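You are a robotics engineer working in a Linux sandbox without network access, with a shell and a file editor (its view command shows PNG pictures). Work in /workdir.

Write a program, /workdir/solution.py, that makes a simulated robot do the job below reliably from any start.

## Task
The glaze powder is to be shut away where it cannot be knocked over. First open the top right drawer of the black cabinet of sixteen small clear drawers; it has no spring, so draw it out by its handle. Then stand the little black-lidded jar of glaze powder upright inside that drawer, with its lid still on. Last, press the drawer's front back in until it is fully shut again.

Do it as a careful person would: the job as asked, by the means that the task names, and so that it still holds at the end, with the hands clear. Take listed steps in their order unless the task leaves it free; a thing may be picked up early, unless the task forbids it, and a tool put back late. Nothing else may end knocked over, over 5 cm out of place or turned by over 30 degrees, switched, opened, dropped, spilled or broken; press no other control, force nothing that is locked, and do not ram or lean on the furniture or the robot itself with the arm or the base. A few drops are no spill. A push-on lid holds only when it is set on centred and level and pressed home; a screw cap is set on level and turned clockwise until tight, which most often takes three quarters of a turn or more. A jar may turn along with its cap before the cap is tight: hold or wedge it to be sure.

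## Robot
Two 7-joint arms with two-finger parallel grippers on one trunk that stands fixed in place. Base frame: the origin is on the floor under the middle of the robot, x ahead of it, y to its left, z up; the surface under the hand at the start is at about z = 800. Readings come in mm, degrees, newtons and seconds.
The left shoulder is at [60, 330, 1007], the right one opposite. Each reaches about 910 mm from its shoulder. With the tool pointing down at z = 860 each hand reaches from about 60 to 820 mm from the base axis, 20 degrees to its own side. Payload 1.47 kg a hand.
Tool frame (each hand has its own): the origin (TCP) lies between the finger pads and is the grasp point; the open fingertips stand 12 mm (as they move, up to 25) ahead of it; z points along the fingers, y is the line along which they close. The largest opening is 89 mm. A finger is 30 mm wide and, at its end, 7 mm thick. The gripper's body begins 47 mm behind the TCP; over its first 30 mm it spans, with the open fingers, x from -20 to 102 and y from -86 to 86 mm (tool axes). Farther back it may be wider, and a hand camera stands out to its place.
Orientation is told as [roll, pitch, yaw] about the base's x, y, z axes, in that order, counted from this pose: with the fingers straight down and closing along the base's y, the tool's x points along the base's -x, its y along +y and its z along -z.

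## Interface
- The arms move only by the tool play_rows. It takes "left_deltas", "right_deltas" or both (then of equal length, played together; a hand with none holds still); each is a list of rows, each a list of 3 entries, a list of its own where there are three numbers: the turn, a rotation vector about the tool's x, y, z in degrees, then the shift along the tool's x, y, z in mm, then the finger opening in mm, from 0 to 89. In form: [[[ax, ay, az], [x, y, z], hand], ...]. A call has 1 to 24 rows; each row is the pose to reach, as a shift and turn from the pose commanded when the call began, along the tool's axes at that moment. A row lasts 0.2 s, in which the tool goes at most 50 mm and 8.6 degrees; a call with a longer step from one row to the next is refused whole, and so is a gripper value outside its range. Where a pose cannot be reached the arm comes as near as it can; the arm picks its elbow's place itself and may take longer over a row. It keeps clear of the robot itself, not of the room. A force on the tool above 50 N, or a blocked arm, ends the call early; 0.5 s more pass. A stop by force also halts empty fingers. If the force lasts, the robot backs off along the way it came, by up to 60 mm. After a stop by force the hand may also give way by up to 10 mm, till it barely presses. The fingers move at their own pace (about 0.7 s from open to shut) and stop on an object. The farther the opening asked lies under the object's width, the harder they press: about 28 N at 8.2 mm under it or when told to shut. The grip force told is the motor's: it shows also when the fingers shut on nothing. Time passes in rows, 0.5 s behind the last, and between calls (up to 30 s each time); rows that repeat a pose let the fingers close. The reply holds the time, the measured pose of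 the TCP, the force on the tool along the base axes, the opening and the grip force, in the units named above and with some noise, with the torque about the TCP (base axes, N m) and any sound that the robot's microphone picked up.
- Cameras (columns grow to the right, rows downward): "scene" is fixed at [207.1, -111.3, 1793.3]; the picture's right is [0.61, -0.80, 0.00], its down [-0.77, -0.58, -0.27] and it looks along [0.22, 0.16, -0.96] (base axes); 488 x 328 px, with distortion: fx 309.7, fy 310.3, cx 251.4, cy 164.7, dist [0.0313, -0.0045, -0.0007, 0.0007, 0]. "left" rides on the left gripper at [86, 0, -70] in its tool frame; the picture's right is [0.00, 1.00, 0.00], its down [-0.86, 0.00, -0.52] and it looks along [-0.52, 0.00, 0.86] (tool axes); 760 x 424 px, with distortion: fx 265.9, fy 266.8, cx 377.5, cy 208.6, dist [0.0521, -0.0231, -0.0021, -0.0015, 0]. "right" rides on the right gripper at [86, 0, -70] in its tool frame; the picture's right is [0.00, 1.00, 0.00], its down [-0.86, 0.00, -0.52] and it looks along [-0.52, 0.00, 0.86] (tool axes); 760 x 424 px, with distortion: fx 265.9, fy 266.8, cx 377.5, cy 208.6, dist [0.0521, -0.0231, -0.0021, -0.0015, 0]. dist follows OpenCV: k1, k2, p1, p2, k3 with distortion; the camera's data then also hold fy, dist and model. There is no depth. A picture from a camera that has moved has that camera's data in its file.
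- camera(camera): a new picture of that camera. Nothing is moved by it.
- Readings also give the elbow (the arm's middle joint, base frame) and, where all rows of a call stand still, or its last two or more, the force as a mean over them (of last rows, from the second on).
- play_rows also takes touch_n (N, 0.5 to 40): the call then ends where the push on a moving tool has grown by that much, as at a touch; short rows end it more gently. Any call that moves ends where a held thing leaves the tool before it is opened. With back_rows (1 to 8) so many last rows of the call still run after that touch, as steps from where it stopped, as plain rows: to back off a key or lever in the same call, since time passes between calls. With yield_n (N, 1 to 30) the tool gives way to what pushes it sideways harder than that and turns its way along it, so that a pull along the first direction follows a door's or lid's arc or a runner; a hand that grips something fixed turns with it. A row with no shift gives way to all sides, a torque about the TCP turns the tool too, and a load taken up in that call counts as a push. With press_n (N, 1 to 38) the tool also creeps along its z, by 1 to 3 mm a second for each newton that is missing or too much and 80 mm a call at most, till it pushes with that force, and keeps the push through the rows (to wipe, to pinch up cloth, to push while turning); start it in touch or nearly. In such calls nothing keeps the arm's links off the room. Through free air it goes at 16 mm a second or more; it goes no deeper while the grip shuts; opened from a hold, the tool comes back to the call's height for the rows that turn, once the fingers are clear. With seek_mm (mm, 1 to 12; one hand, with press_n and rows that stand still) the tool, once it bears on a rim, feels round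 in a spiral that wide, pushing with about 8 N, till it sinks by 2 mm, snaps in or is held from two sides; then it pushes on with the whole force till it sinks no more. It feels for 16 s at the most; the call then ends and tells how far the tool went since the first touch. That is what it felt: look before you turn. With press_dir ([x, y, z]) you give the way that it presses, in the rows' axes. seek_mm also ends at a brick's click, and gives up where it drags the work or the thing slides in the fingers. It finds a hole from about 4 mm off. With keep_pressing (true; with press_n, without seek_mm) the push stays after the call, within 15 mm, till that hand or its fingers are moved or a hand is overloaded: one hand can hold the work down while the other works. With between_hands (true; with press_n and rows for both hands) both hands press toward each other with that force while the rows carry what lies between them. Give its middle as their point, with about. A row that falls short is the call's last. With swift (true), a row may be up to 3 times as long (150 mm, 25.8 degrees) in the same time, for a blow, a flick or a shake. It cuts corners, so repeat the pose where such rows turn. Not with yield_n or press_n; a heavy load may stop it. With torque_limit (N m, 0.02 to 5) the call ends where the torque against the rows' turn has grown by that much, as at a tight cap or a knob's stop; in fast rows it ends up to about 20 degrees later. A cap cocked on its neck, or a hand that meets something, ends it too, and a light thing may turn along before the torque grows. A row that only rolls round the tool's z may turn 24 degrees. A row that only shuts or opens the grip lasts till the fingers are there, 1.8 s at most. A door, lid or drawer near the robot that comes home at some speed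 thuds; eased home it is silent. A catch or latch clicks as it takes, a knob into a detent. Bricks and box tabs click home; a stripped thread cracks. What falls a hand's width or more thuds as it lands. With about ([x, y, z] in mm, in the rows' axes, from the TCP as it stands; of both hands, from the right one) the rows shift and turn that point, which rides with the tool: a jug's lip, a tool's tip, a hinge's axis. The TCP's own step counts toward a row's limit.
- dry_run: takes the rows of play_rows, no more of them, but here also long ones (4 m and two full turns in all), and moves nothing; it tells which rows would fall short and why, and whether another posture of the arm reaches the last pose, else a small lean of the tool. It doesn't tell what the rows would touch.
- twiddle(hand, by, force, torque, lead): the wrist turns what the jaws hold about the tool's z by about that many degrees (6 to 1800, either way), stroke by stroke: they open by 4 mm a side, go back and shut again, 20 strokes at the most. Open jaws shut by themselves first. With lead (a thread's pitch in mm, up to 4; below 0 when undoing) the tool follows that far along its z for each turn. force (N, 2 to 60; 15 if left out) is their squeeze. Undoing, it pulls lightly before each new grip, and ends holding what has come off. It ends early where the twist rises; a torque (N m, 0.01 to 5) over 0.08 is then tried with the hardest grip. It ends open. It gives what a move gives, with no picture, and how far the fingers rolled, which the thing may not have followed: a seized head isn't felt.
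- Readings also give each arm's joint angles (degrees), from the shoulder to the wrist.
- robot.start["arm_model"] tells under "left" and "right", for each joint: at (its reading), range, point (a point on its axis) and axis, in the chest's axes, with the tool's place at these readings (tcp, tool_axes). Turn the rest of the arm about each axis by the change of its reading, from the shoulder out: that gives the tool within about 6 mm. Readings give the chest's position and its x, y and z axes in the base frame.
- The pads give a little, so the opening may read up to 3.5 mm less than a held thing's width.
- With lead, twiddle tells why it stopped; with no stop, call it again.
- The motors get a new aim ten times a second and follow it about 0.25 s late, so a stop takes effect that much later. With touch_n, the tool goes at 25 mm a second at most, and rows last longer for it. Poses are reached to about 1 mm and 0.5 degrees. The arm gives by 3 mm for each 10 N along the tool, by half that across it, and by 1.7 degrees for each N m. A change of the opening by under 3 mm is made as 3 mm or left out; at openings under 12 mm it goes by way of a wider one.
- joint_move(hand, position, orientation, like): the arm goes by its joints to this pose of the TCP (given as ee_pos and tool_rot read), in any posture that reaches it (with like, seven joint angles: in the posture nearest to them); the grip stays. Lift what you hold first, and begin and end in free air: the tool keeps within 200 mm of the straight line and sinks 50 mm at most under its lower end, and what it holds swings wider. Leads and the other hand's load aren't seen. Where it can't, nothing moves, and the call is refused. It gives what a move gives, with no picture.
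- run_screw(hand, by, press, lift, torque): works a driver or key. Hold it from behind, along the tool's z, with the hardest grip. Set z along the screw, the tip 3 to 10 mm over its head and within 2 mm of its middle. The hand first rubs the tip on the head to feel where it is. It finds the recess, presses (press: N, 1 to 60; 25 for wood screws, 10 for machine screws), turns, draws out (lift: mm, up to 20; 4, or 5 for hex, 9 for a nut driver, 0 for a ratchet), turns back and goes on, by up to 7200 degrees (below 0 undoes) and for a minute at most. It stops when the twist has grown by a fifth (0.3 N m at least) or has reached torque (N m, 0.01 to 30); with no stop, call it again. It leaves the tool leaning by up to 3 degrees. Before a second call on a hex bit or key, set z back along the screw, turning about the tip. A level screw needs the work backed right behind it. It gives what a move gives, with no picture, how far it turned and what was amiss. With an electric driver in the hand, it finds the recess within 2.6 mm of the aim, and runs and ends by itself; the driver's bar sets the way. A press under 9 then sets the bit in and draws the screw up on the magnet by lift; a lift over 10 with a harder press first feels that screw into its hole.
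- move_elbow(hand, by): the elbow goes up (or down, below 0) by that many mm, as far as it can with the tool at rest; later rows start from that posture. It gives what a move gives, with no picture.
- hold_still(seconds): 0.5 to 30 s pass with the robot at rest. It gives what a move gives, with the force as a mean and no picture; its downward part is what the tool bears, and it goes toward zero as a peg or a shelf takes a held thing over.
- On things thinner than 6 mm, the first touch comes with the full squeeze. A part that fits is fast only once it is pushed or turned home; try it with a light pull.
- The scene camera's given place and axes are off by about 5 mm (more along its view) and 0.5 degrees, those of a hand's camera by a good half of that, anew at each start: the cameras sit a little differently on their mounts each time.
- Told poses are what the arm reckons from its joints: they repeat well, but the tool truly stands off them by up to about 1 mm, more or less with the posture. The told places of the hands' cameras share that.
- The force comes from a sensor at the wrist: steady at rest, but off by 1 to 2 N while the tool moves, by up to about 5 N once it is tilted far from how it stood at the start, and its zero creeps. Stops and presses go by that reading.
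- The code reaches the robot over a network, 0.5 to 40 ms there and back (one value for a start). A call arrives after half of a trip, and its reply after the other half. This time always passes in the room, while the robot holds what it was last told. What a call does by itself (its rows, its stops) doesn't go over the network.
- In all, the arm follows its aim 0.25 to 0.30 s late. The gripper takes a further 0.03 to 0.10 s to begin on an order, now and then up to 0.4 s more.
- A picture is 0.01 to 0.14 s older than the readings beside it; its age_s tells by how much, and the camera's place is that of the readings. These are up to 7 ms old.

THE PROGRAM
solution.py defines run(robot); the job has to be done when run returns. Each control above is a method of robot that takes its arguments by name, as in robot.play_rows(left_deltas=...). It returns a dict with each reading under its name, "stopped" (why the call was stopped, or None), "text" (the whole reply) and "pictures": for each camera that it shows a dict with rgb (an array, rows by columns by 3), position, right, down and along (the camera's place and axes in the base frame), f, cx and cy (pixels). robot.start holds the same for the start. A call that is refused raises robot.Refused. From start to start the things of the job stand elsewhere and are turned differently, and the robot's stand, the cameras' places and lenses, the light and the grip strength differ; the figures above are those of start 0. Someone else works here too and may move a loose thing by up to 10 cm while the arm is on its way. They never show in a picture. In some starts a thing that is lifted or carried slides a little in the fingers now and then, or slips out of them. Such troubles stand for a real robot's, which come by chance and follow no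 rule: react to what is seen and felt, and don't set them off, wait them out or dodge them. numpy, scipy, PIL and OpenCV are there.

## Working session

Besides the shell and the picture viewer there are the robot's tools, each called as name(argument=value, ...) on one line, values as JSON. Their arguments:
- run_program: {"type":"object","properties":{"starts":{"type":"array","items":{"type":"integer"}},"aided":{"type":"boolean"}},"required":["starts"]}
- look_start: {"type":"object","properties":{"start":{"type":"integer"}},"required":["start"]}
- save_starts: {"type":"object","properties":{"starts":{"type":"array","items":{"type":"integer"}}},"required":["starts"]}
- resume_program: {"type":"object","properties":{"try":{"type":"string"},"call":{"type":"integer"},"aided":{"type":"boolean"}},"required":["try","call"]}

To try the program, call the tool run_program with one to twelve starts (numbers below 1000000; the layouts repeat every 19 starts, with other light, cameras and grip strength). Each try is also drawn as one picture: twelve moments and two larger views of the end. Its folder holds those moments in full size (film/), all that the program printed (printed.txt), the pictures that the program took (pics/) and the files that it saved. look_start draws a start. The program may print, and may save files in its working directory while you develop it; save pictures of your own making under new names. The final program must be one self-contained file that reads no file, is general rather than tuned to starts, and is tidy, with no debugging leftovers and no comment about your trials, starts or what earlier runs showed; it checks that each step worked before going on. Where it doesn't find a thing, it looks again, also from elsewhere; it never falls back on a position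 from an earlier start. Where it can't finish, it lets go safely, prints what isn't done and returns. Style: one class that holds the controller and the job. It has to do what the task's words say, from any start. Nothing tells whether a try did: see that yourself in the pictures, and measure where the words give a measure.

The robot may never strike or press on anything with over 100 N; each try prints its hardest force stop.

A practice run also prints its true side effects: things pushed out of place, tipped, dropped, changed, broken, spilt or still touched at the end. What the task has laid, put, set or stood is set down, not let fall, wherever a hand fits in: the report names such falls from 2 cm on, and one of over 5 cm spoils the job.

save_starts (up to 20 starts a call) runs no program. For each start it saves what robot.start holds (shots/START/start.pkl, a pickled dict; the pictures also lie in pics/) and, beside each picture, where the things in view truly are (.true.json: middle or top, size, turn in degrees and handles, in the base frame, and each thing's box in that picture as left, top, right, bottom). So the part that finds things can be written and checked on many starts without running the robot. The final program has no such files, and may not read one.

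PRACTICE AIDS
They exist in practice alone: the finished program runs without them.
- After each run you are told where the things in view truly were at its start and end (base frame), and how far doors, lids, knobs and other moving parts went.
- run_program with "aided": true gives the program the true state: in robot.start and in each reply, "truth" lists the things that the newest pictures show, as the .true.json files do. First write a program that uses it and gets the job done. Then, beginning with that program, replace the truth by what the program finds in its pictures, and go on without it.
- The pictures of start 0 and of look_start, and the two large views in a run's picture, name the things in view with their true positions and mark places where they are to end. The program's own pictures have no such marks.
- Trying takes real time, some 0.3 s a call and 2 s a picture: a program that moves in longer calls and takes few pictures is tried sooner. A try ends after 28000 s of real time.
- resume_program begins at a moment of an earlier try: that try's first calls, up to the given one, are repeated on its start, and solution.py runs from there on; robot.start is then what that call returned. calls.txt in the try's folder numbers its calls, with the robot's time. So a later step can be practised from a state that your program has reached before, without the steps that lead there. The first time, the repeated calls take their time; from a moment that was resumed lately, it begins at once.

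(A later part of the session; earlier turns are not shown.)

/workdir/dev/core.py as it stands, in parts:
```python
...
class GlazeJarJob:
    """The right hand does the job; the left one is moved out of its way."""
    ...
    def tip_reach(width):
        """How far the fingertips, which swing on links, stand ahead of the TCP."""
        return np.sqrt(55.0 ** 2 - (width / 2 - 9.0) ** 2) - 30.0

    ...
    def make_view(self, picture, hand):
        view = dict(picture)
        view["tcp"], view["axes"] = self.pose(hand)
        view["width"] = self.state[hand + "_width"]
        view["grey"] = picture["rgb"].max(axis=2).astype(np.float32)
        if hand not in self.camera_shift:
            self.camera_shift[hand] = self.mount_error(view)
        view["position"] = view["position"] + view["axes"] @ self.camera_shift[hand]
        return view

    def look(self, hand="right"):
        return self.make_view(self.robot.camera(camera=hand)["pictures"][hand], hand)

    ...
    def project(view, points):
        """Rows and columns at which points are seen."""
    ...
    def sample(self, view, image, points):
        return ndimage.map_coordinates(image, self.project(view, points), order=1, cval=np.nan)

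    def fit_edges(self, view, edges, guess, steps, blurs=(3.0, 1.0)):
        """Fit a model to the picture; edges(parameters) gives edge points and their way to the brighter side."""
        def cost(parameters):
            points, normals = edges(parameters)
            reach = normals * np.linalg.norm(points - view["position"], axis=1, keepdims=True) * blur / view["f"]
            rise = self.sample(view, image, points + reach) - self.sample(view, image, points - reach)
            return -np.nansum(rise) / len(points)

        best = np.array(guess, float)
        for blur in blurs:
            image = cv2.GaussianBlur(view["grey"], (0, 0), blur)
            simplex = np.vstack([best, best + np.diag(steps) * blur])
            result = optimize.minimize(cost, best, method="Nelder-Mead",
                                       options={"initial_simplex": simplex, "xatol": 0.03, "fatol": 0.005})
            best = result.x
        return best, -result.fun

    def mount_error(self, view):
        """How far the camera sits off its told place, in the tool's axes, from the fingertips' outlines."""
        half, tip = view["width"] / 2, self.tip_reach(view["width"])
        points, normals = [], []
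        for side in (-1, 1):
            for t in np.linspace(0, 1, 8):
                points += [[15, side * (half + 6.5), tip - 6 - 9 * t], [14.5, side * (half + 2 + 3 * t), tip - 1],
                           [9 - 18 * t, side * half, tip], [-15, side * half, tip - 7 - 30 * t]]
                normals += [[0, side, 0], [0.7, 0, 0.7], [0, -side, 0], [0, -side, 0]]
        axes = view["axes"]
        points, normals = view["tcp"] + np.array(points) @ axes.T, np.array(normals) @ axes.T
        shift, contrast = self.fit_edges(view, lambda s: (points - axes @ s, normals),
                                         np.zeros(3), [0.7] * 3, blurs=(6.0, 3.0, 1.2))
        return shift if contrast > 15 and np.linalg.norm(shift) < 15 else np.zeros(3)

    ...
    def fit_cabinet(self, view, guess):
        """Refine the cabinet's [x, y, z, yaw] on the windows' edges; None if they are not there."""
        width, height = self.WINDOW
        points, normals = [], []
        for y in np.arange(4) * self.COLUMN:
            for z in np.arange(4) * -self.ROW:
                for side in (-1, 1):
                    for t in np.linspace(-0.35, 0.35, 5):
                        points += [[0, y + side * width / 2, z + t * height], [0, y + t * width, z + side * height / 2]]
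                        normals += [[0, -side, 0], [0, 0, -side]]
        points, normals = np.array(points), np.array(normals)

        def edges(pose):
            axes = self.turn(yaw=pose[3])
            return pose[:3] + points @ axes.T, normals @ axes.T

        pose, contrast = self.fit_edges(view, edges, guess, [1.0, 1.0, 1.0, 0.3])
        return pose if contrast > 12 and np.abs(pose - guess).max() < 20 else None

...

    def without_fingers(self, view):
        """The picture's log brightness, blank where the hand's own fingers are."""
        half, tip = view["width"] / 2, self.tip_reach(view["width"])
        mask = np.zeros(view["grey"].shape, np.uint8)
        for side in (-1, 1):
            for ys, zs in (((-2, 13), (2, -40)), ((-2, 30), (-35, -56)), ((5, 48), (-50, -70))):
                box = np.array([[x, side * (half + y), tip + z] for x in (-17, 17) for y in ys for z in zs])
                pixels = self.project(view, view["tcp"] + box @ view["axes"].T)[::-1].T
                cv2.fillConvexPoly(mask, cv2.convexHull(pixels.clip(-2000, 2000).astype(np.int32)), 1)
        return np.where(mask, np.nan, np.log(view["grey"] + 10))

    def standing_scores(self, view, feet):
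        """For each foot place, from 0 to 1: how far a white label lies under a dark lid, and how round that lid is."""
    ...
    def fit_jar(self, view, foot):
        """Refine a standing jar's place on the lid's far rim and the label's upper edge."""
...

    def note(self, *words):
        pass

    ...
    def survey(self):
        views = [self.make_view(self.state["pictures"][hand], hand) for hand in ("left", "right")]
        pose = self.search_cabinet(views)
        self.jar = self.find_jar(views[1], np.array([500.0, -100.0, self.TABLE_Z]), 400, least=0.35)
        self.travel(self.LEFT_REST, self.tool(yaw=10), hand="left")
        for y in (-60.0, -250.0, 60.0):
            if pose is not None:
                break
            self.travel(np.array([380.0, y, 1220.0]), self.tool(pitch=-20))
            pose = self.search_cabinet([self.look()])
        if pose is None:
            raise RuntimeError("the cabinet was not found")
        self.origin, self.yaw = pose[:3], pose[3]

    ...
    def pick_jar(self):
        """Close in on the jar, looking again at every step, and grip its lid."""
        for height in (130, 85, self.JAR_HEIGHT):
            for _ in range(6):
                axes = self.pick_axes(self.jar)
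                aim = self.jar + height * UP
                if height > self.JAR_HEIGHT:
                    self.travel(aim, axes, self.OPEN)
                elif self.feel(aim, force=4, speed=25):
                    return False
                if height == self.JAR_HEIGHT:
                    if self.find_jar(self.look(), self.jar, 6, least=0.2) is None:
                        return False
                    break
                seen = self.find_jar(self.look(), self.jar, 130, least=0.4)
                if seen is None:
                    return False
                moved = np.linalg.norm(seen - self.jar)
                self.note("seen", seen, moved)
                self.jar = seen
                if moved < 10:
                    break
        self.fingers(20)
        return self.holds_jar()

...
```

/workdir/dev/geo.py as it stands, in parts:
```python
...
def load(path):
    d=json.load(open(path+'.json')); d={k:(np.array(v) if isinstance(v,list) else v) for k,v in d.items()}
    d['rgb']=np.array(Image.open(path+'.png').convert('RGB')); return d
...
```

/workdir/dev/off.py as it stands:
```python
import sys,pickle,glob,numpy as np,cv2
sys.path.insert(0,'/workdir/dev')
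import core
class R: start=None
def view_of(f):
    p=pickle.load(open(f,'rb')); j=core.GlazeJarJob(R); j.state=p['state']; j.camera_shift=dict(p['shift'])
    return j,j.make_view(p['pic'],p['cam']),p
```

```bash
cd /workdir; sed -n 14,30p runs/006_start13/log.txt | cut -c1-330; for s in 3 4 7 8 9 14 15 16 17; do echo $s $(grep -E "note (set|depth|shut_x)" runs/006_start$s/log.txt | tr -d '\n'); done; sed -n 28,60p runs/006_start17/log.txt | cut -c1-250
```

```text
11 travel<open_drawer 23.3 [464.2, 22.0, 1162.1] [-1.2, -28.5, -0.3] F [-0.5, -0.2, 1.3] w 72.0 q [70, -3, -19, 96, -25, 70, -124] | J [414.0, -260.0, 824.0] 0 D 120.4   
12 travel<stow_jar 25.7 [412.4, -260.5, 1162.1] [0.0, -20.8, -28.9] F [-0.5, 0.2, 0.7] w 88.8 q [59, -37, -23, 118, -33, 88, -113] | J [414.0, -260.0, 824.0] 0 D 120.4   
13 travel<stow_jar 27.0 [413.0, -260.0, 1060.3] [-0.1, -20.8, -28.9] F [-0.1, 0.0, 0.5] w 88.8 q [56, -40, -26, 136, -37, 74, -108] | J [414.0, -260.0, 824.0] 0 D 120.4   
14 CAM right look<stow_jar | J [414.0, -260.0, 824.0] 0 D 120.4
   note jar [415.75, -260.68, 800.0] 0.7799999713897705
15 travel<pick_jar<stow_jar 28.8 [413.0, -261.5, 930.6] [0.0, -21.1, -29.0] F [-0.6, 0.0, 0.8] w 88.8 q [54, -35, -34, 153, -46, 52, -100] | J [414.0, -260.0, 824.0] 0 D 120.4   
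16 CAM right look<pick_jar<stow_jar | J [414.0, -260.0, 824.0] 0 D 120.4
   note jar [412.28, -261.59, 800.0] 0.8299999833106995
   note seen [413.86, -260.44, 800.0] 0.6
17 travel<pick_jar<stow_jar 30.0 [413.9, -260.3, 884.4] [0.0, -21.1, -29.1] F [-0.2, -0.1, 0.7] w 88.8 q [55, -28, -38, 156, -51, 43, -96] | J [414.0, -260.0, 824.0] 0 D 120.4   
18 CAM right look<pick_jar<stow_jar | J [414.0, -260.0, 824.0] 0 D 120.4
   note jar [415.86, -261.44, 800.0] 0.6399999856948853
   note seen [414.03, -260.07, 800.0] 0.41
19 feel<pick_jar<stow_jar 32.2 [414.4, -260.5, 850.4] [0.0, -21.1, -29.1] F [-0.1, -0.1, 0.7] w 88.8 q [54, -21, -40, 158, -55, 34, -92] | J [414.0, -260.0, 824.0] 0 D 120.4   
20 CAM right look<pick_jar<stow_jar | J [414.0, -260.0, 824.0] 0 D 120.4
   note jar [411.03, -257.07, 800.0] 0.17000000178813934
21 fingers<stow_jar 33.6 [414.5, -260.4, 850.6] [0.0, -21.1, -29.0] F [-0.2, -0.2, 0.6] w 88.8 q [54, -21, -40, 158, -55, 34, -92] | J [414.0, -260.0, 824.0] 0 D 120.4   
3 note shut_x -5.07 note set [0.05, -0.52, 50.43] note depth -4.78
4 note shut_x -5.16 note set [0.05, -0.26, 54.82] note depth -5.18
7 note shut_x -5.23 note set [0.04, 0.13, 49.7] note depth -4.95
8 note shut_x -2.92 note set [-0.16, -0.76, 50.27] note depth -2.84
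9 note shut_x -6.03 note set [0.04, -0.35, 51.16] note depth -5.86
14 note shut_x -4.27 note set [0.35, -0.67, 51.22] note depth -4.0
15 note shut_x -5.1 note set [-0.45, -0.29, 54.97] note depth -4.92
16 note shut_x -6.67 note set [-0.34, 0.11, 50.45] note depth -6.18
17 note shut_x -6.51 note set [-0.25, 0.63, 50.71] note depth -6.03
20 CAM right look<pick_jar<stow_jar | J [400.0, -185.0, 824.0] 0 D 119.2
   note jar [402.87, -187.04, 800.0] 0.49000000953674316
21 fingers<pick_jar<stow_jar 33.2 [409.0, -187.2, 850.7] [-0.2, -13.1, -17.1] F [0.1, -0.1, -0.1] w 37.5 q [72, -17, -48, 152, -39, 35, -108] | J [400.0, -185.0, 824.0] 0 D 119.2   
22 stow_jar 35.0 [408.5, -186.5, 890.9] [-0.2, -13.2, -17.1] F [0.5, -0.1, -0.8] w 37.5 q [71, -24, -44, 150, -38, 45, -108] | J [400.0, -184.0, 864.0] 0 D 119.2   
23 stow_jar 36.4 [409.6, -187.5, 950.2] [-0.1, -13.1, 0.3] F [0.4, -0.2, -0.7] w 37.5 q [73, -35, -44, 146, -38, 56, -127] | J [400.0, -188.0, 923.0] 0 D 119.2   
24 stow_jar 39.2 [409.3, -188.0, 1172.6] [0.1, -12.8, -0.3] F [0.5, -0.1, -0.3] w 37.5 q [75, -34, -32, 110, -26, 90, -135] | J [400.0, -188.0, 1146.0] 0 D 119.2   
25 stow_jar 42.0 [514.7, 24.9, 1171.2] [0.0, -13.1, 0.3] F [0.5, -0.3, -0.5] w 37.5 q [74, 20, -46, 66, 7, 88, -148] | J [505.0, 25.0, 1144.0] 0 D 119.2   
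26 CAM right look<stow_jar | J [505.0, 25.0, 1144.0] 0 D 119.2
27 feel<stow_jar 47.2 [514.6, 25.1, 1081.4] [0.0, -13.0, 0.3] F [0.7, -0.2, 0.3] w 37.5 q [78, 15, -43, 88, 2, 71, -144] | J [505.0, 25.0, 1055.0] 0 D 119.0 STOP in row 23 (right hand): the force on the tool changed by as much as was asked; the comma
   note set [-0.25, 0.63, 50.71]
28 fingers<stow_jar 48.7 [514.6, 25.0, 1081.4] [0.0, -13.0, 0.3] F [0.8, 0.1, -0.1] w 46.5 q [78, 15, -43, 88, 2, 71, -144] | J [505.0, 25.0, 1055.0] 0 D 119.0   
29 travel<stow_jar 51.1 [514.3, 24.0, 1151.3] [0.0, -13.0, 0.3] F [0.8, -0.1, 0.0] w 46.5 q [74, 17, -42, 72, 4, 84, -146] | J [505.0, 25.0, 1055.0] 0 D 119.0   
30 CAM right look<stow_jar | J [505.0, 25.0, 1055.0] 0 D 119.0
   note jar [508.85, 21.47, 1030.69] 0.9700000286102295
31 travel<shut_drawer 52.5 [404.8, 25.0, 1151.3] [0.3, -28.1, -0.1] F [0.6, -0.4, -0.4] w 0.0 q [91, -12, -31, 105, -32, 73, -114] | J [505.0, 25.0, 1055.0] 0 D 119.0   
32 travel<shut_drawer 54.1 [420.7, 23.9, 1093.9] [0.0, -28.0, -0.2] F [0.7, -0.3, -0.5] w 0.0 q [92, -11, -35, 112, -33, 64, -112] | J [505.0, 25.0, 1055.0] 0 D 119.0   
33 feel<feel_front<shut_drawer 59.5 [540.1, 25.2, 1093.5] [0.0, -27.9, -0.1] F [0.3, -0.2, -0.5] w 0.0 q [82, 9, -43, 97, -14, 56, -133] | J [604.0, 25.0, 1055.0] 0 D 20.3   
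34 feel<feel_front<shut_drawer 60.9 [549.9, 24.2, 1093.8] [0.0, -28.0, -0.2] F [1.1, -0.3, -0.3] w 0.0 q [80, 10, -42, 95, -13, 56, -135] | J [614.0, 25.0, 1055.0] 0 D 10.5   
35 feel<feel_front<shut_drawer 63.1 [560.7, 25.1, 1094.0] [-0.1, -27.8, -0.1] F [0.8, -0.4, -0.6] w 0.0 q [81, 13, -46, 93, -9, 56, -138] | J [624.0, 25.0, 1055.0] 0 D -0.0 STOP in row 9 (right hand): the force on the tool changed by as much as was a
   note depth -6.03
36 travel 64.5 [462.0, 23.3, 1127.9] [-0.1, -27.8, 0.0] F [1.0, -0.4, 0.0] w 0.0 q [91, -5, -40, 102, -27, 66, -121] | J [624.0, 25.0, 1055.0] 0 D -0.0   
```

```bash
cd /workdir; c() { sed -E 's/ q \[[^]]*\]//' | cut -c1-200; }; sed -n 16,28p runs/006_start17/log.txt | c; for s in 4 15; do sed -n 30,38p runs/006_start$s/log.txt | c; done; python - <<'EOF'
import sys; sys.path.insert(0,'/workdir/dev')
from off import *
ims=[]
for f in ['006_start17/v016','006_start17/v018','006_start17/v026','006_start13/v020','006_start4/v026','006_start15/v026']:
    j,v,p=view_of(f'/workdir/runs/{f}.pkl')
    foot=np.array(p['truth']['glaze powder jar']['centre'])-[0,0,24]
    t=(v['position']-foot)*[1,1,0]; t/=np.linalg.norm(t); b=np.cross([0,0,1],t)
    c=j.project(v,foot+[0,0,30]); r0,c0=int(c[0])-100,int(c[1])-100
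    im=cv2.resize((255*(v['rgb'][max(r0,0):r0+200,c0:c0+200,::-1]/255)**0.6).astype(np.uint8),(500,500),interpolation=cv2.INTER_CUBIC)
    for rad,h,ang,col in [(18.5,24,np.arange(-60,61,10),(0,255,0)),(18.5,51,np.arange(0,360,15),(0,255,255))]:
        for a in np.radians(ang):
            q=j.project(v,foot+[0,0,h]+rad*(np.cos(a)*t+np.sin(a)*b))
            cv2.circle(im,(int((q[1]-c0+.5)*2.5),int((q[0]-r0+.5)*2.5)),2,col,-1)
    ims.append(im); print(f,j.camera_shift['right'].round(1))
cv2.imwrite('/tmp/z.png',np.vstack([np.hstack(ims[:3]),np.hstack(ims[3:])]))
EOF
```

```text
13 travel<stow_jar 25.9 [402.1, -185.7, 1059.6] [0.1, -12.9, -17.2] F [0.2, -0.5, -0.4] w 88.8 | J [400.0, -185.0, 824.0] 0 D 119.2   
14 CAM right look<stow_jar | J [400.0, -185.0, 824.0] 0 D 119.2
   note jar [402.54, -188.76, 800.0] 0.8299999833106995
15 travel<pick_jar<stow_jar 27.7 [402.8, -185.8, 930.1] [0.1, -12.9, -17.2] F [0.5, -0.3, -0.2] w 88.8 | J [400.0, -185.0, 824.0] 0 D 119.2   
16 CAM right look<pick_jar<stow_jar | J [400.0, -185.0, 824.0] 0 D 119.2
   note jar [401.09, -186.93, 800.0] 0.9200000166893005
   note seen [401.53, -186.0, 800.0] 0.56
17 travel<pick_jar<stow_jar 29.0 [401.4, -186.0, 885.4] [-0.2, -13.2, -17.1] F [0.3, -0.3, -0.3] w 88.8 | J [400.0, -185.0, 824.0] 0 D 119.2   
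18 CAM right look<pick_jar<stow_jar | J [400.0, -185.0, 824.0] 0 D 119.2
   note jar [409.53, -187.0, 800.0] 0.7099999785423279
   note seen [408.87, -187.04, 800.0] 7.42
19 feel<pick_jar<stow_jar 31.4 [409.0, -187.3, 850.6] [-0.2, -13.1, -17.1] F [0.2, -0.1, -0.4] w 88.8 | J [400.0, -185.0, 824.0] 0 D 119.2   
20 CAM right look<pick_jar<stow_jar | J [400.0, -185.0, 824.0] 0 D 119.2
21 fingers<pick_jar<stow_jar 34.7 [452.1, -300.9, 851.5] [0.1, -20.9, -35.9] F [0.4, 0.1, 0.8] w 37.7 | J [451.0, -300.0, 824.0] 0 D 120.3   
22 stow_jar 36.4 [451.4, -300.6, 891.9] [0.1, -20.9, -35.8] F [0.1, -0.1, -0.4] w 37.2 | J [450.0, -300.0, 864.0] 0 D 120.3   
23 stow_jar 38.4 [451.1, -301.2, 951.3] [-0.2, -21.1, -0.1] F [-0.1, 0.2, -0.3] w 37.2 | J [450.0, -302.0, 924.0] 1 D 120.3   
24 stow_jar 41.1 [450.5, -301.6, 1170.1] [0.2, -20.9, 0.2] F [-0.1, 0.1, -0.4] w 37.2 | J [450.0, -302.0, 1142.0] 0 D 120.3   
25 stow_jar 44.8 [565.4, 24.5, 1170.4] [-0.1, -21.1, 0.3] F [-0.1, 0.0, -0.2] w 36.4 | J [566.0, 24.0, 1142.0] 4 D 120.3   
26 CAM right look<stow_jar | J [566.0, 24.0, 1142.0] 4 D 120.3
27 feel<stow_jar 49.9 [565.1, 23.9, 1084.4] [-0.2, -21.0, 0.3] F [-0.2, 0.0, 0.4] w 36.4 | J [566.0, 24.0, 1056.0] 4 D 120.0 STOP in row 22 (right hand): the force on the tool changed by as much as wa
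   note set [0.05, -0.26, 54.82]
28 fingers<stow_jar 51.4 [565.1, 23.9, 1084.4] [-0.2, -21.0, 0.3] F [0.0, 0.1, -0.1] w 45.5 | J [567.0, 24.0, 1055.0] 0 D 120.0   
21 fingers<pick_jar<stow_jar 33.6 [434.6, -260.0, 851.5] [0.1, -3.6, -29.4] F [0.2, -0.3, 0.6] w 37.0 | J [435.0, -260.0, 824.0] 0 D 120.2   
22 stow_jar 35.4 [434.3, -259.7, 891.9] [0.1, -3.6, -29.4] F [0.1, -0.3, -0.2] w 37.0 | J [435.0, -260.0, 864.0] 0 D 120.2   
23 stow_jar 37.1 [434.4, -260.0, 950.9] [0.1, -3.9, 0.1] F [0.0, 0.0, -0.2] w 37.0 | J [435.0, -260.0, 923.0] 0 D 120.2   
24 stow_jar 39.9 [432.3, -259.1, 1169.9] [-0.3, -4.2, 0.0] F [0.2, -0.4, -0.5] w 37.0 | J [433.0, -259.0, 1142.0] 1 D 120.2   
25 stow_jar 43.0 [465.0, 24.2, 1169.4] [0.1, -4.1, 0.0] F [0.2, -0.1, -0.4] w 36.3 | J [465.0, 24.0, 1141.0] 2 D 120.2   
26 CAM right look<stow_jar | J [465.0, 24.0, 1141.0] 2 D 120.2
27 feel<stow_jar 48.0 [464.3, 24.1, 1083.4] [0.1, -4.1, 0.0] F [0.1, -0.3, 0.6] w 36.3 | J [465.0, 24.0, 1055.0] 2 D 120.2 STOP in row 22 (right hand): the force on the tool changed by as much as was 
   note set [-0.45, -0.29, 54.97]
28 fingers<stow_jar 49.5 [464.3, 24.1, 1083.4] [0.1, -4.1, 0.0] F [0.0, -0.4, 0.1] w 45.5 | J [465.0, 24.0, 1055.0] 0 D 120.2   
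006_start17/v016 [-5.1 -4.9  7.6]
006_start17/v018 [-5.1 -4.9  7.6]
006_start17/v026 [-5.1 -4.9  7.6]
006_start13/v020 [ 1.  -0.8  5.9]
006_start4/v026 [-1.2  2.5  3.6]
006_start15/v026 [ 1.7  1.  -2. ]
```

View /tmp/z.png

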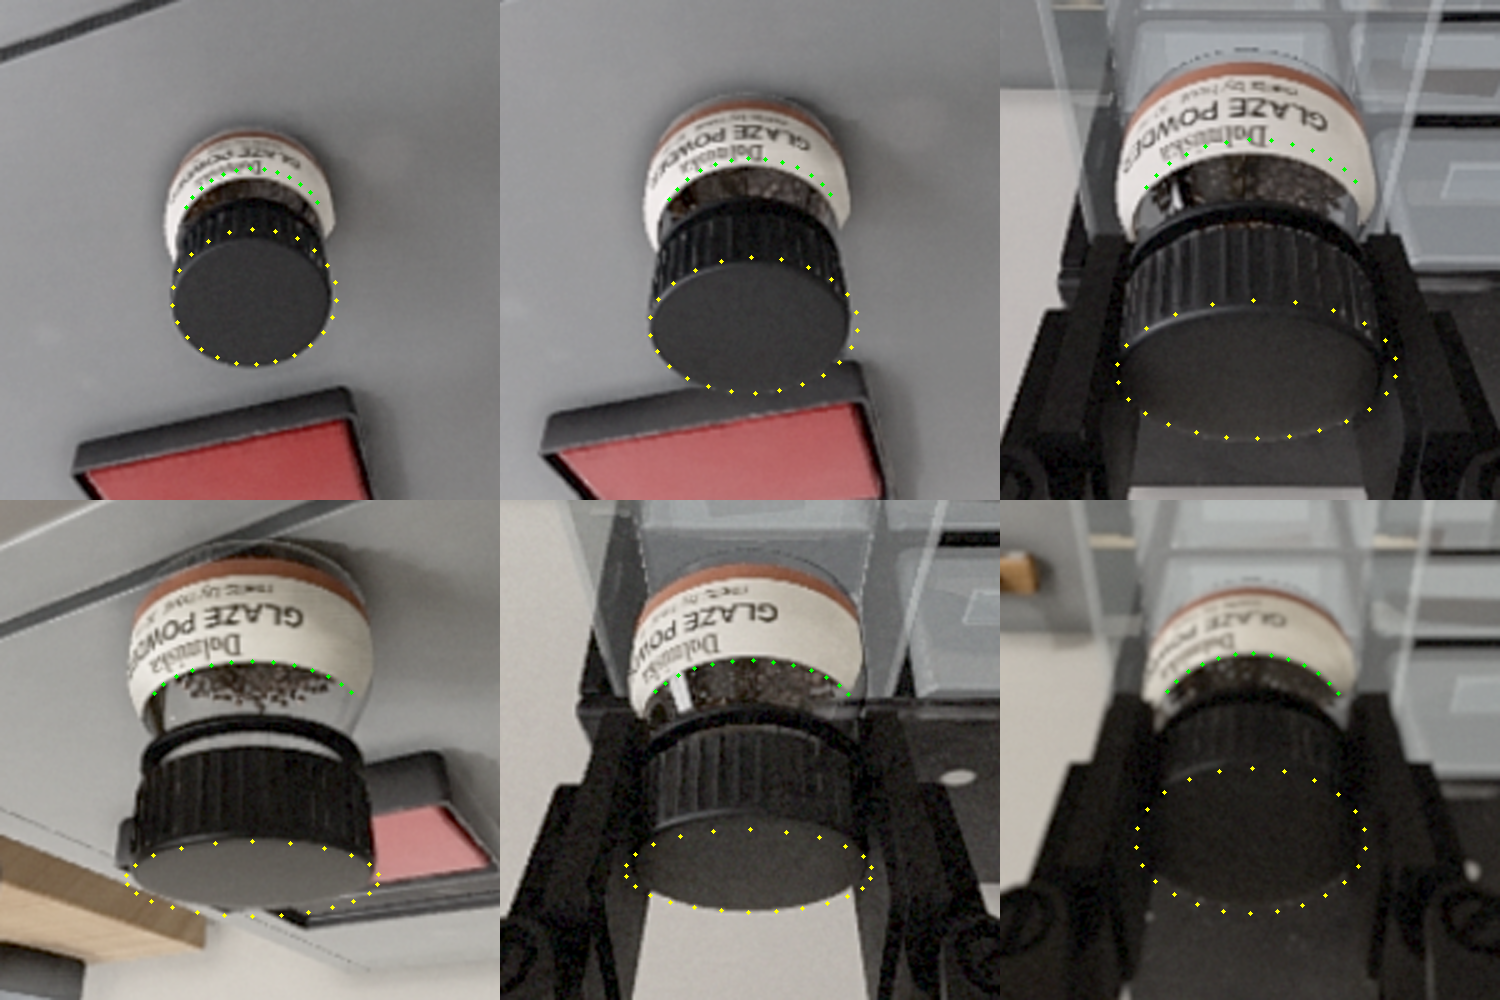

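```bash
cd /workdir; cat > dev/t1.py <<'EOF'
import sys; sys.path.insert(0,'/workdir/dev')
from off import *
from scipy import optimize
UP=core.UP
def ringer(view,feet,axis):
    toward=np.cross(axis,np.cross(view['position']-feet,axis)); toward/=np.linalg.norm(toward,axis=-1,keepdims=True)+1e-9
    beside=np.cross(axis,toward)
    def outward(angles):
        a=np.radians(angles).reshape((-1,)+(1,)*feet.ndim); return np.cos(a)*toward+np.sin(a)*beside
    return outward
def jar_edges(view,foot,axis):
    outward=ringer(view,foot,axis)
    near,far,sides=outward(np.linspace(-60,60,12)),outward(np.linspace(100,260,12)),outward(np.repeat([-82.,82.],3))
    pts=np.vstack([18.7*near+24*axis,21.7*near+10*axis,18.3*far+50.5*axis,18.3*sides+np.tile([42,45,48],2)[:,None]*axis])
    nr=np.vstack([0.7*(near-axis),0.7*(axis-near),0.7*(far+axis),sides])
    return foot+pts,nr
def fit(j,view,edges,guess,steps,blurs=(2.,1.),cap=.5):
    best=np.array(guess,float)
    def cost(q):
        p,n=edges(q); sight=p-view['position']; d=np.linalg.norm(sight,axis=1,keepdims=True); sight/=d
        n=n-sight*(n*sight).sum(1,keepdims=True); n/=np.linalg.norm(n,axis=1,keepdims=True)
        r=n*d*blur/view['f']
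        rise=j.sample(view,im,p+r)-j.sample(view,im,p-r)
        return -np.nansum(np.tanh(rise/cap))/len(p)
    for blur in blurs:
        im=cv2.GaussianBlur(np.log(view['rgb'].min(2).astype(np.float32)+10),(0,0),blur)
        r=optimize.minimize(cost,best,method='Nelder-Mead',options=dict(initial_simplex=np.vstack([best,best+np.diag(steps)*blur]),xatol=.03,fatol=1e-4)); best=r.x
    return best,-r.fun
if __name__=='__main__':
  rows={}
  for f in sorted(glob.glob('/workdir/runs/00[56]_start*/v0[0123]*.pkl')):
    j,v,p=view_of(f)
    c=np.array(p['truth']['glaze powder jar']['centre']); foot=c-[0,0,24]
    if v['tcp'][1]>-100 and abs(c[2]-1055)>2: continue
    steps=np.arange(-30,31,3.); feet=foot+[1,1,0]+np.stack(np.broadcast_arrays(steps[:,None],steps,0.),-1).reshape(-1,3)
    s=np.multiply(*j.standing_scores(v,feet)); g=feet[s.argmax()]
    t=(v['position']-g)[:2]; t/=np.linalg.norm(t)
    res=[fit(j,v,lambda q:jar_edges(v,np.append(q,g[2]),UP),g[:2]+k*t,[1,1]) for k in(-7,0,7)]
    q,sc=max(res,key=lambda r:r[1])
    rows.setdefault(int(round((v['tcp'][2]-foot[2])/10)*10),[]).append([*(q-foot[:2]),sc,*(j.fit_jar(v,g)-foot)[:2],s.max()])
  for h,r in sorted(rows.items()):
    r=np.array(r); print(h,len(r),'new err mean',r[:,:2].mean(0).round(1),'max',np.abs(r[:,:2]).max(0).round(1),'contrast',r[:,2].min().round(2),r[:,2].max().round(2),'| old max',np.abs(r[:,3:5]).max(0).round(1),'score min',r[:,5].min().round(2))
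EOF
python dev/t1.py
```

```text
50 18 new err mean [ 0.8 -0.9] max [2.1 1.9] contrast 0.57 0.8 | old max [12.5  6.9] score min 0.22
80 12 new err mean [ 0.5 -0.8] max [1.9 1.9] contrast 0.7 0.79 | old max [2.2 2. ] score min 0.54
90 10 new err mean [ 0.8 -1.1] max [1.3 1.8] contrast 0.71 0.87 | old max [8.9 2.1] score min 0.56
120 10 new err mean [ 0.9 -0.3] max [2.1 1.1] contrast 0.72 0.9 | old max [1.7 1. ] score min 0.95
130 22 new err mean [ 0.7 -1. ] max [1.7 2. ] contrast 0.75 0.91 | old max [1.9 1.9] score min 0.8
260 22 new err mean [ 0.6 -1. ] max [2.  2.5] contrast 0.75 0.91 | old max [2.1 2.5] score min 0.58
```

```bash
cd /workdir; python - <<'EOF'
s=open('dev/core.py').read()
a=s.index('    def fit_edges('); b=s.index('    def mount_error(')
s=s[:a]+'''    def fit_edges(self, view, image, edges, guess, steps, blurs, cap=1e3):
        """Fit a model to an image; edges(parameters) gives edge points and their way to the brighter side.

        Returns the parameters and the mean contrast across the edges, of which none counts for more than cap.
        """
        def cost(parameters):
            points, normals = edges(parameters)
            reach = normals * np.linalg.norm(points - view["position"], axis=1, keepdims=True) * blur / view["f"]
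            rise = self.sample(view, blurred, points + reach) - self.sample(view, blurred, points - reach)
            return -cap * np.nansum(np.tanh(rise / cap)) / len(points)

        best = np.array(guess, float)
        for blur in blurs:
            blurred = cv2.GaussianBlur(image, (0, 0), blur)
            simplex = np.vstack([best, best + np.diag(steps) * blur])
            result = optimize.minimize(cost, best, method="Nelder-Mead",
                                       options={"initial_simplex": simplex, "xatol": 0.03, "fatol": 0.005})
            best = result.x
        return best, -result.fun

'''+s[b:]
s=s.replace('''self.fit_edges(view, lambda s: (points - axes @ s, normals),
                                         np.zeros(3), [0.7] * 3, blurs=(6.0, 3.0, 1.2))''','''self.fit_edges(view, view["grey"], lambda s: (points - axes @ s, normals),
                                         np.zeros(3), [0.7] * 3, blurs=(6.0, 3.0, 1.2))''')
s=s.replace('''self.fit_edges(view, edges, guess, [1.0, 1.0, 1.0, 0.3])''','''self.fit_edges(view, view["grey"], edges, guess, [1.0, 1.0, 1.0, 0.3], blurs=(3.0, 1.0))''')
s=s.replace('''        view["grey"] = picture["rgb"].max(axis=2).astype(np.float32)
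''','''        view["grey"] = picture["rgb"].max(axis=2).astype(np.float32)
        view["white"] = np.log(picture["rgb"].min(axis=2).astype(np.float32) + 10)
''')
a=s.index('    def without_fingers('); b=s.index('    def note(')
s=s[:a]+'''    def finger_mask(self, view):
        """An image that is 0, but not a number where the hand's own fingers are."""
        half, tip = view["width"] / 2, self.tip_reach(view["width"])
        mask = np.zeros(view["grey"].shape, np.uint8)
        for side in (-1, 1):
            for ys, zs in (((-2, 13), (2, -40)), ((-2, 30), (-35, -56)), ((5, 48), (-50, -70))):
                box = np.array([[x, side * (half + y), tip + z] for x in (-17, 17) for y in ys for z in zs])
                pixels = self.project(view, view["tcp"] + box @ view["axes"].T)[::-1].T
                cv2.fillConvexPoly(mask, cv2.convexHull(pixels.clip(-2000, 2000).astype(np.int32)), 1)
        return np.where(mask, np.nan, 0.0)

    @staticmethod
    def outward(view, feet, axis, angles):
        """Directions square to the jar's axis, at angles from the side that faces the camera."""
        beside = np.cross(axis, view["position"] - feet)
        beside /= np.linalg.norm(beside, axis=-1, keepdims=True) + 1e-9
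        angles = np.radians(angles).reshape((-1,) + (1,) * feet.ndim)
        return np.cos(angles) * np.cross(beside, axis) + np.sin(angles) * beside

    def standing_scores(self, view, feet):
        """How much the picture looks like a dark round lid over a white label at each foot place, 0 to 1."""
        mask = self.finger_mask(view)
        light, white = np.log(view["grey"] + 10) + mask, view["white"] + mask

        def ring(image, radius, height, angles):
            return self.sample(view, image, feet + height * UP + radius * self.outward(view, feet, UP, angles))

        top, front = self.JAR_HEIGHT, np.arange(-60, 61, 20)
        lid = np.vstack([ring(light, 12, top, np.arange(0, 360, 45)), ring(light, 18.5, 45, [-40, 0, 40])])
        dark = np.sort(lid, axis=0)[-3:].mean(axis=0)
        label = np.max([ring(white, radius, height, front) for radius, height in ((21, 13), (20, 17), (19, 21))], axis=0)
        round_lid = np.nan_to_num((ring(light, 24, top, np.arange(75, 286, 30)) - dark).clip(0, 1)).mean(axis=0)
        stands_out = np.nan_to_num((label - ring(white, 30, 0, front)).clip(0, 0.3)).mean(axis=0)
        return np.nan_to_num(round_lid * (label - dark).clip(0, 1.8).mean(axis=0) / 1.8 * (0.7 + stands_out))

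    def jar_edges(self, view, foot, axis):
        """The label's two borders and the lid's outline, with the way to the brighter side of each."""
        near, far, sides = (self.outward(view, foot, axis, angles) for angles in
                            (np.linspace(-60, 60, 12), np.linspace(100, 260, 12), np.repeat([-82.0, 82.0], 3)))
        points = foot + np.vstack([18.7 * near + 24 * axis, 21.7 * near + 10 * axis, 18.3 * far + 50.5 * axis,
                                   18.3 * sides + np.outer([42, 45, 48] * 2, axis)])
        sight = points - view["position"]
        normals = np.cross(sight, np.cross(np.vstack([near - axis, axis - near, far + axis, sides]), sight))
        return points, normals / np.linalg.norm(normals, axis=1, keepdims=True)

    def fit_standing(self, view, foot):
        """Refine a standing jar's place; also tells, from 0 to 1, how well its edges show there."""
        toward = self.outward(view, foot, UP, [0])[0]
        fits = [self.fit_edges(view, view["white"], lambda xy: self.jar_edges(view, np.append(xy, foot[2]), UP),
                               (foot + step * toward)[:2], [1.0, 1.0], blurs=(2.0, 1.0), cap=0.5) for step in (-7, 0, 7)]
        place, contrast = max(fits, key=lambda fit: fit[1])
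        return np.append(place, foot[2]), contrast / 0.5

    def find_jar(self, view, middle, radius, least=0.45):
        """The foot of the jar if it stands within a radius of a place, on a surface at that height."""
        steps = np.arange(-radius, radius + 1, 3.0)
        feet = middle + np.stack(np.broadcast_arrays(steps[:, None], steps, 0.0), axis=-1).reshape(-1, 3)
        scores = self.standing_scores(view, feet)
        foot, match = self.fit_standing(view, feet[scores.argmax()])
        self.note("jar", foot, scores.max(), match)
        return foot if scores.max() > least else None

'''+s[b:]
s=s.replace('''                    if self.find_jar(self.look(), self.jar, 6, least=0.2) is None:
                        return False
''','''                    seen, match = self.fit_standing(self.look(), self.jar)
                    self.note("last", seen, match)
                    if match < 0.45 or np.linalg.norm(seen - self.jar) > 7:
                        return False
''')
open('dev/core.py','w').write(s)
EOF
cat > dev/t2.py <<'EOF'
import sys,json; sys.path.insert(0,'/workdir/dev')
from off import *
from multiprocessing import Pool
def one(f):
    if f.endswith('start.pkl'):
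        st=pickle.load(open(f,'rb')); j=core.GlazeJarJob(R); j.state=st
        T=json.load(open(glob.glob(f[:-9]+'pics/*scene.true.json')[0])); T=T if isinstance(T,list) else T.get('things',T.get('truth'))
        c=np.array([t for t in T if t['name']=='glaze powder jar'][0]['centre']); v=j.make_view(st['pictures']['right'],'right'); key=999
    else:
        j,v,p=view_of(f); c=np.array(p['truth']['glaze powder jar']['centre'])
        if v['tcp'][1]>-100 and abs(c[2]-1055)>2: return None
        key=int(round((v['tcp'][2]-c[2]+24)/20)*20)
    foot=c-[0,0,24]
    steps=np.arange(-300,301,3.); feet=foot+[1,1,0]+np.stack(np.broadcast_arrays(steps[:,None],steps,0.),-1).reshape(-1,3)
    s=j.standing_scores(v,feet); d=np.linalg.norm(feet-foot,axis=1)
    ft,m=j.fit_standing(v,feet[d<15][s[d<15].argmax()]); out=[key,s[d<15].max(),m,np.linalg.norm(ft-foot)]
    s=s*(d>30); fs=[]
    for k in range(3):
        i=s.argmax(); q,m=j.fit_standing(v,feet[i])
        if np.linalg.norm(q-foot)>10: fs.append((s[i],m))
        s=s*(np.linalg.norm(feet-feet[i],axis=1)>25)
    fs=np.array(fs+[(0,0)]); return out+[fs[:,0].max(),fs[:,1].max(),(fs[:,0]*fs[:,1]).max()]
if __name__=='__main__':
    fs=sorted(glob.glob('/workdir/runs/006_start*/v0[0123]*.pkl'))+sorted(glob.glob('/workdir/shots/*/start.pkl'))
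    r=np.array([x for x in Pool(4).map(one,fs) if x])
    for k in np.unique(r[:,0]):
        a=r[r[:,0]==k]; print(k,len(a),'true score>=%.2f match>=%.2f prod>=%.2f err<=%.1f | false score<=%.2f match<=%.2f prod<=%.2f'%(a[:,1].min(),a[:,2].min(),(a[:,1]*a[:,2]).min(),a[:,3].max(),*a[:,4:].max(0)))
EOF
nproc; time python dev/t2.py
```

```text
2
60.0 11 true score>=0.17 match>=0.57 prod>=0.10 err<=2.6 | false score<=0.24 match<=0.41 prod<=0.07
80.0 12 true score>=0.52 match>=0.70 prod>=0.38 err<=2.5 | false score<=0.21 match<=0.33 prod<=0.06
120.0 12 true score>=0.74 match>=0.72 prod>=0.62 err<=2.4 | false score<=0.16 match<=0.34 prod<=0.05
140.0 9 true score>=0.71 match>=0.75 prod>=0.60 err<=2.3 | false score<=0.22 match<=0.34 prod<=0.06
260.0 12 true score>=0.59 match>=0.75 prod>=0.45 err<=2.8 | false score<=0.26 match<=0.47 prod<=0.12
999.0 19 true score>=0.49 match>=0.69 prod>=0.34 err<=4.6 | false score<=0.19 match<=0.54 prod<=0.08
real	0m29.615s
user	0m52.879s
sys	0m4.330s
```

```bash
cd /workdir; python - <<'EOF'
s=open('dev/core.py').read()
s=s.replace('def find_jar(self, view, middle, radius, least=0.45):','def find_jar(self, view, middle, radius):')
s=s.replace('return foot if scores.max() > least else None','return foot if scores.max() * match > 0.22 else None')
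s=s.replace(', least=0.35)',')').replace(', least=0.4)',')')
open('dev/core.py','w').write(s)
EOF
cat dev/core.py dev/wrap.py > solution.py; grep -n least dev/core.py
```

```text
79:    def least_pitch(self, position, flattest=0.0):
340:        return self.tool(0, self.least_pitch(self.from_cabinet([-25, 0, 40]), flattest=-28.0), self.yaw)
403:        return self.tool(0, self.least_pitch(self.hover()), np.degrees(np.arctan2(offset[1], offset[0])) - 40)
456:            axes = self.tool(0, self.least_pitch(self.hover()), self.yaw)
```

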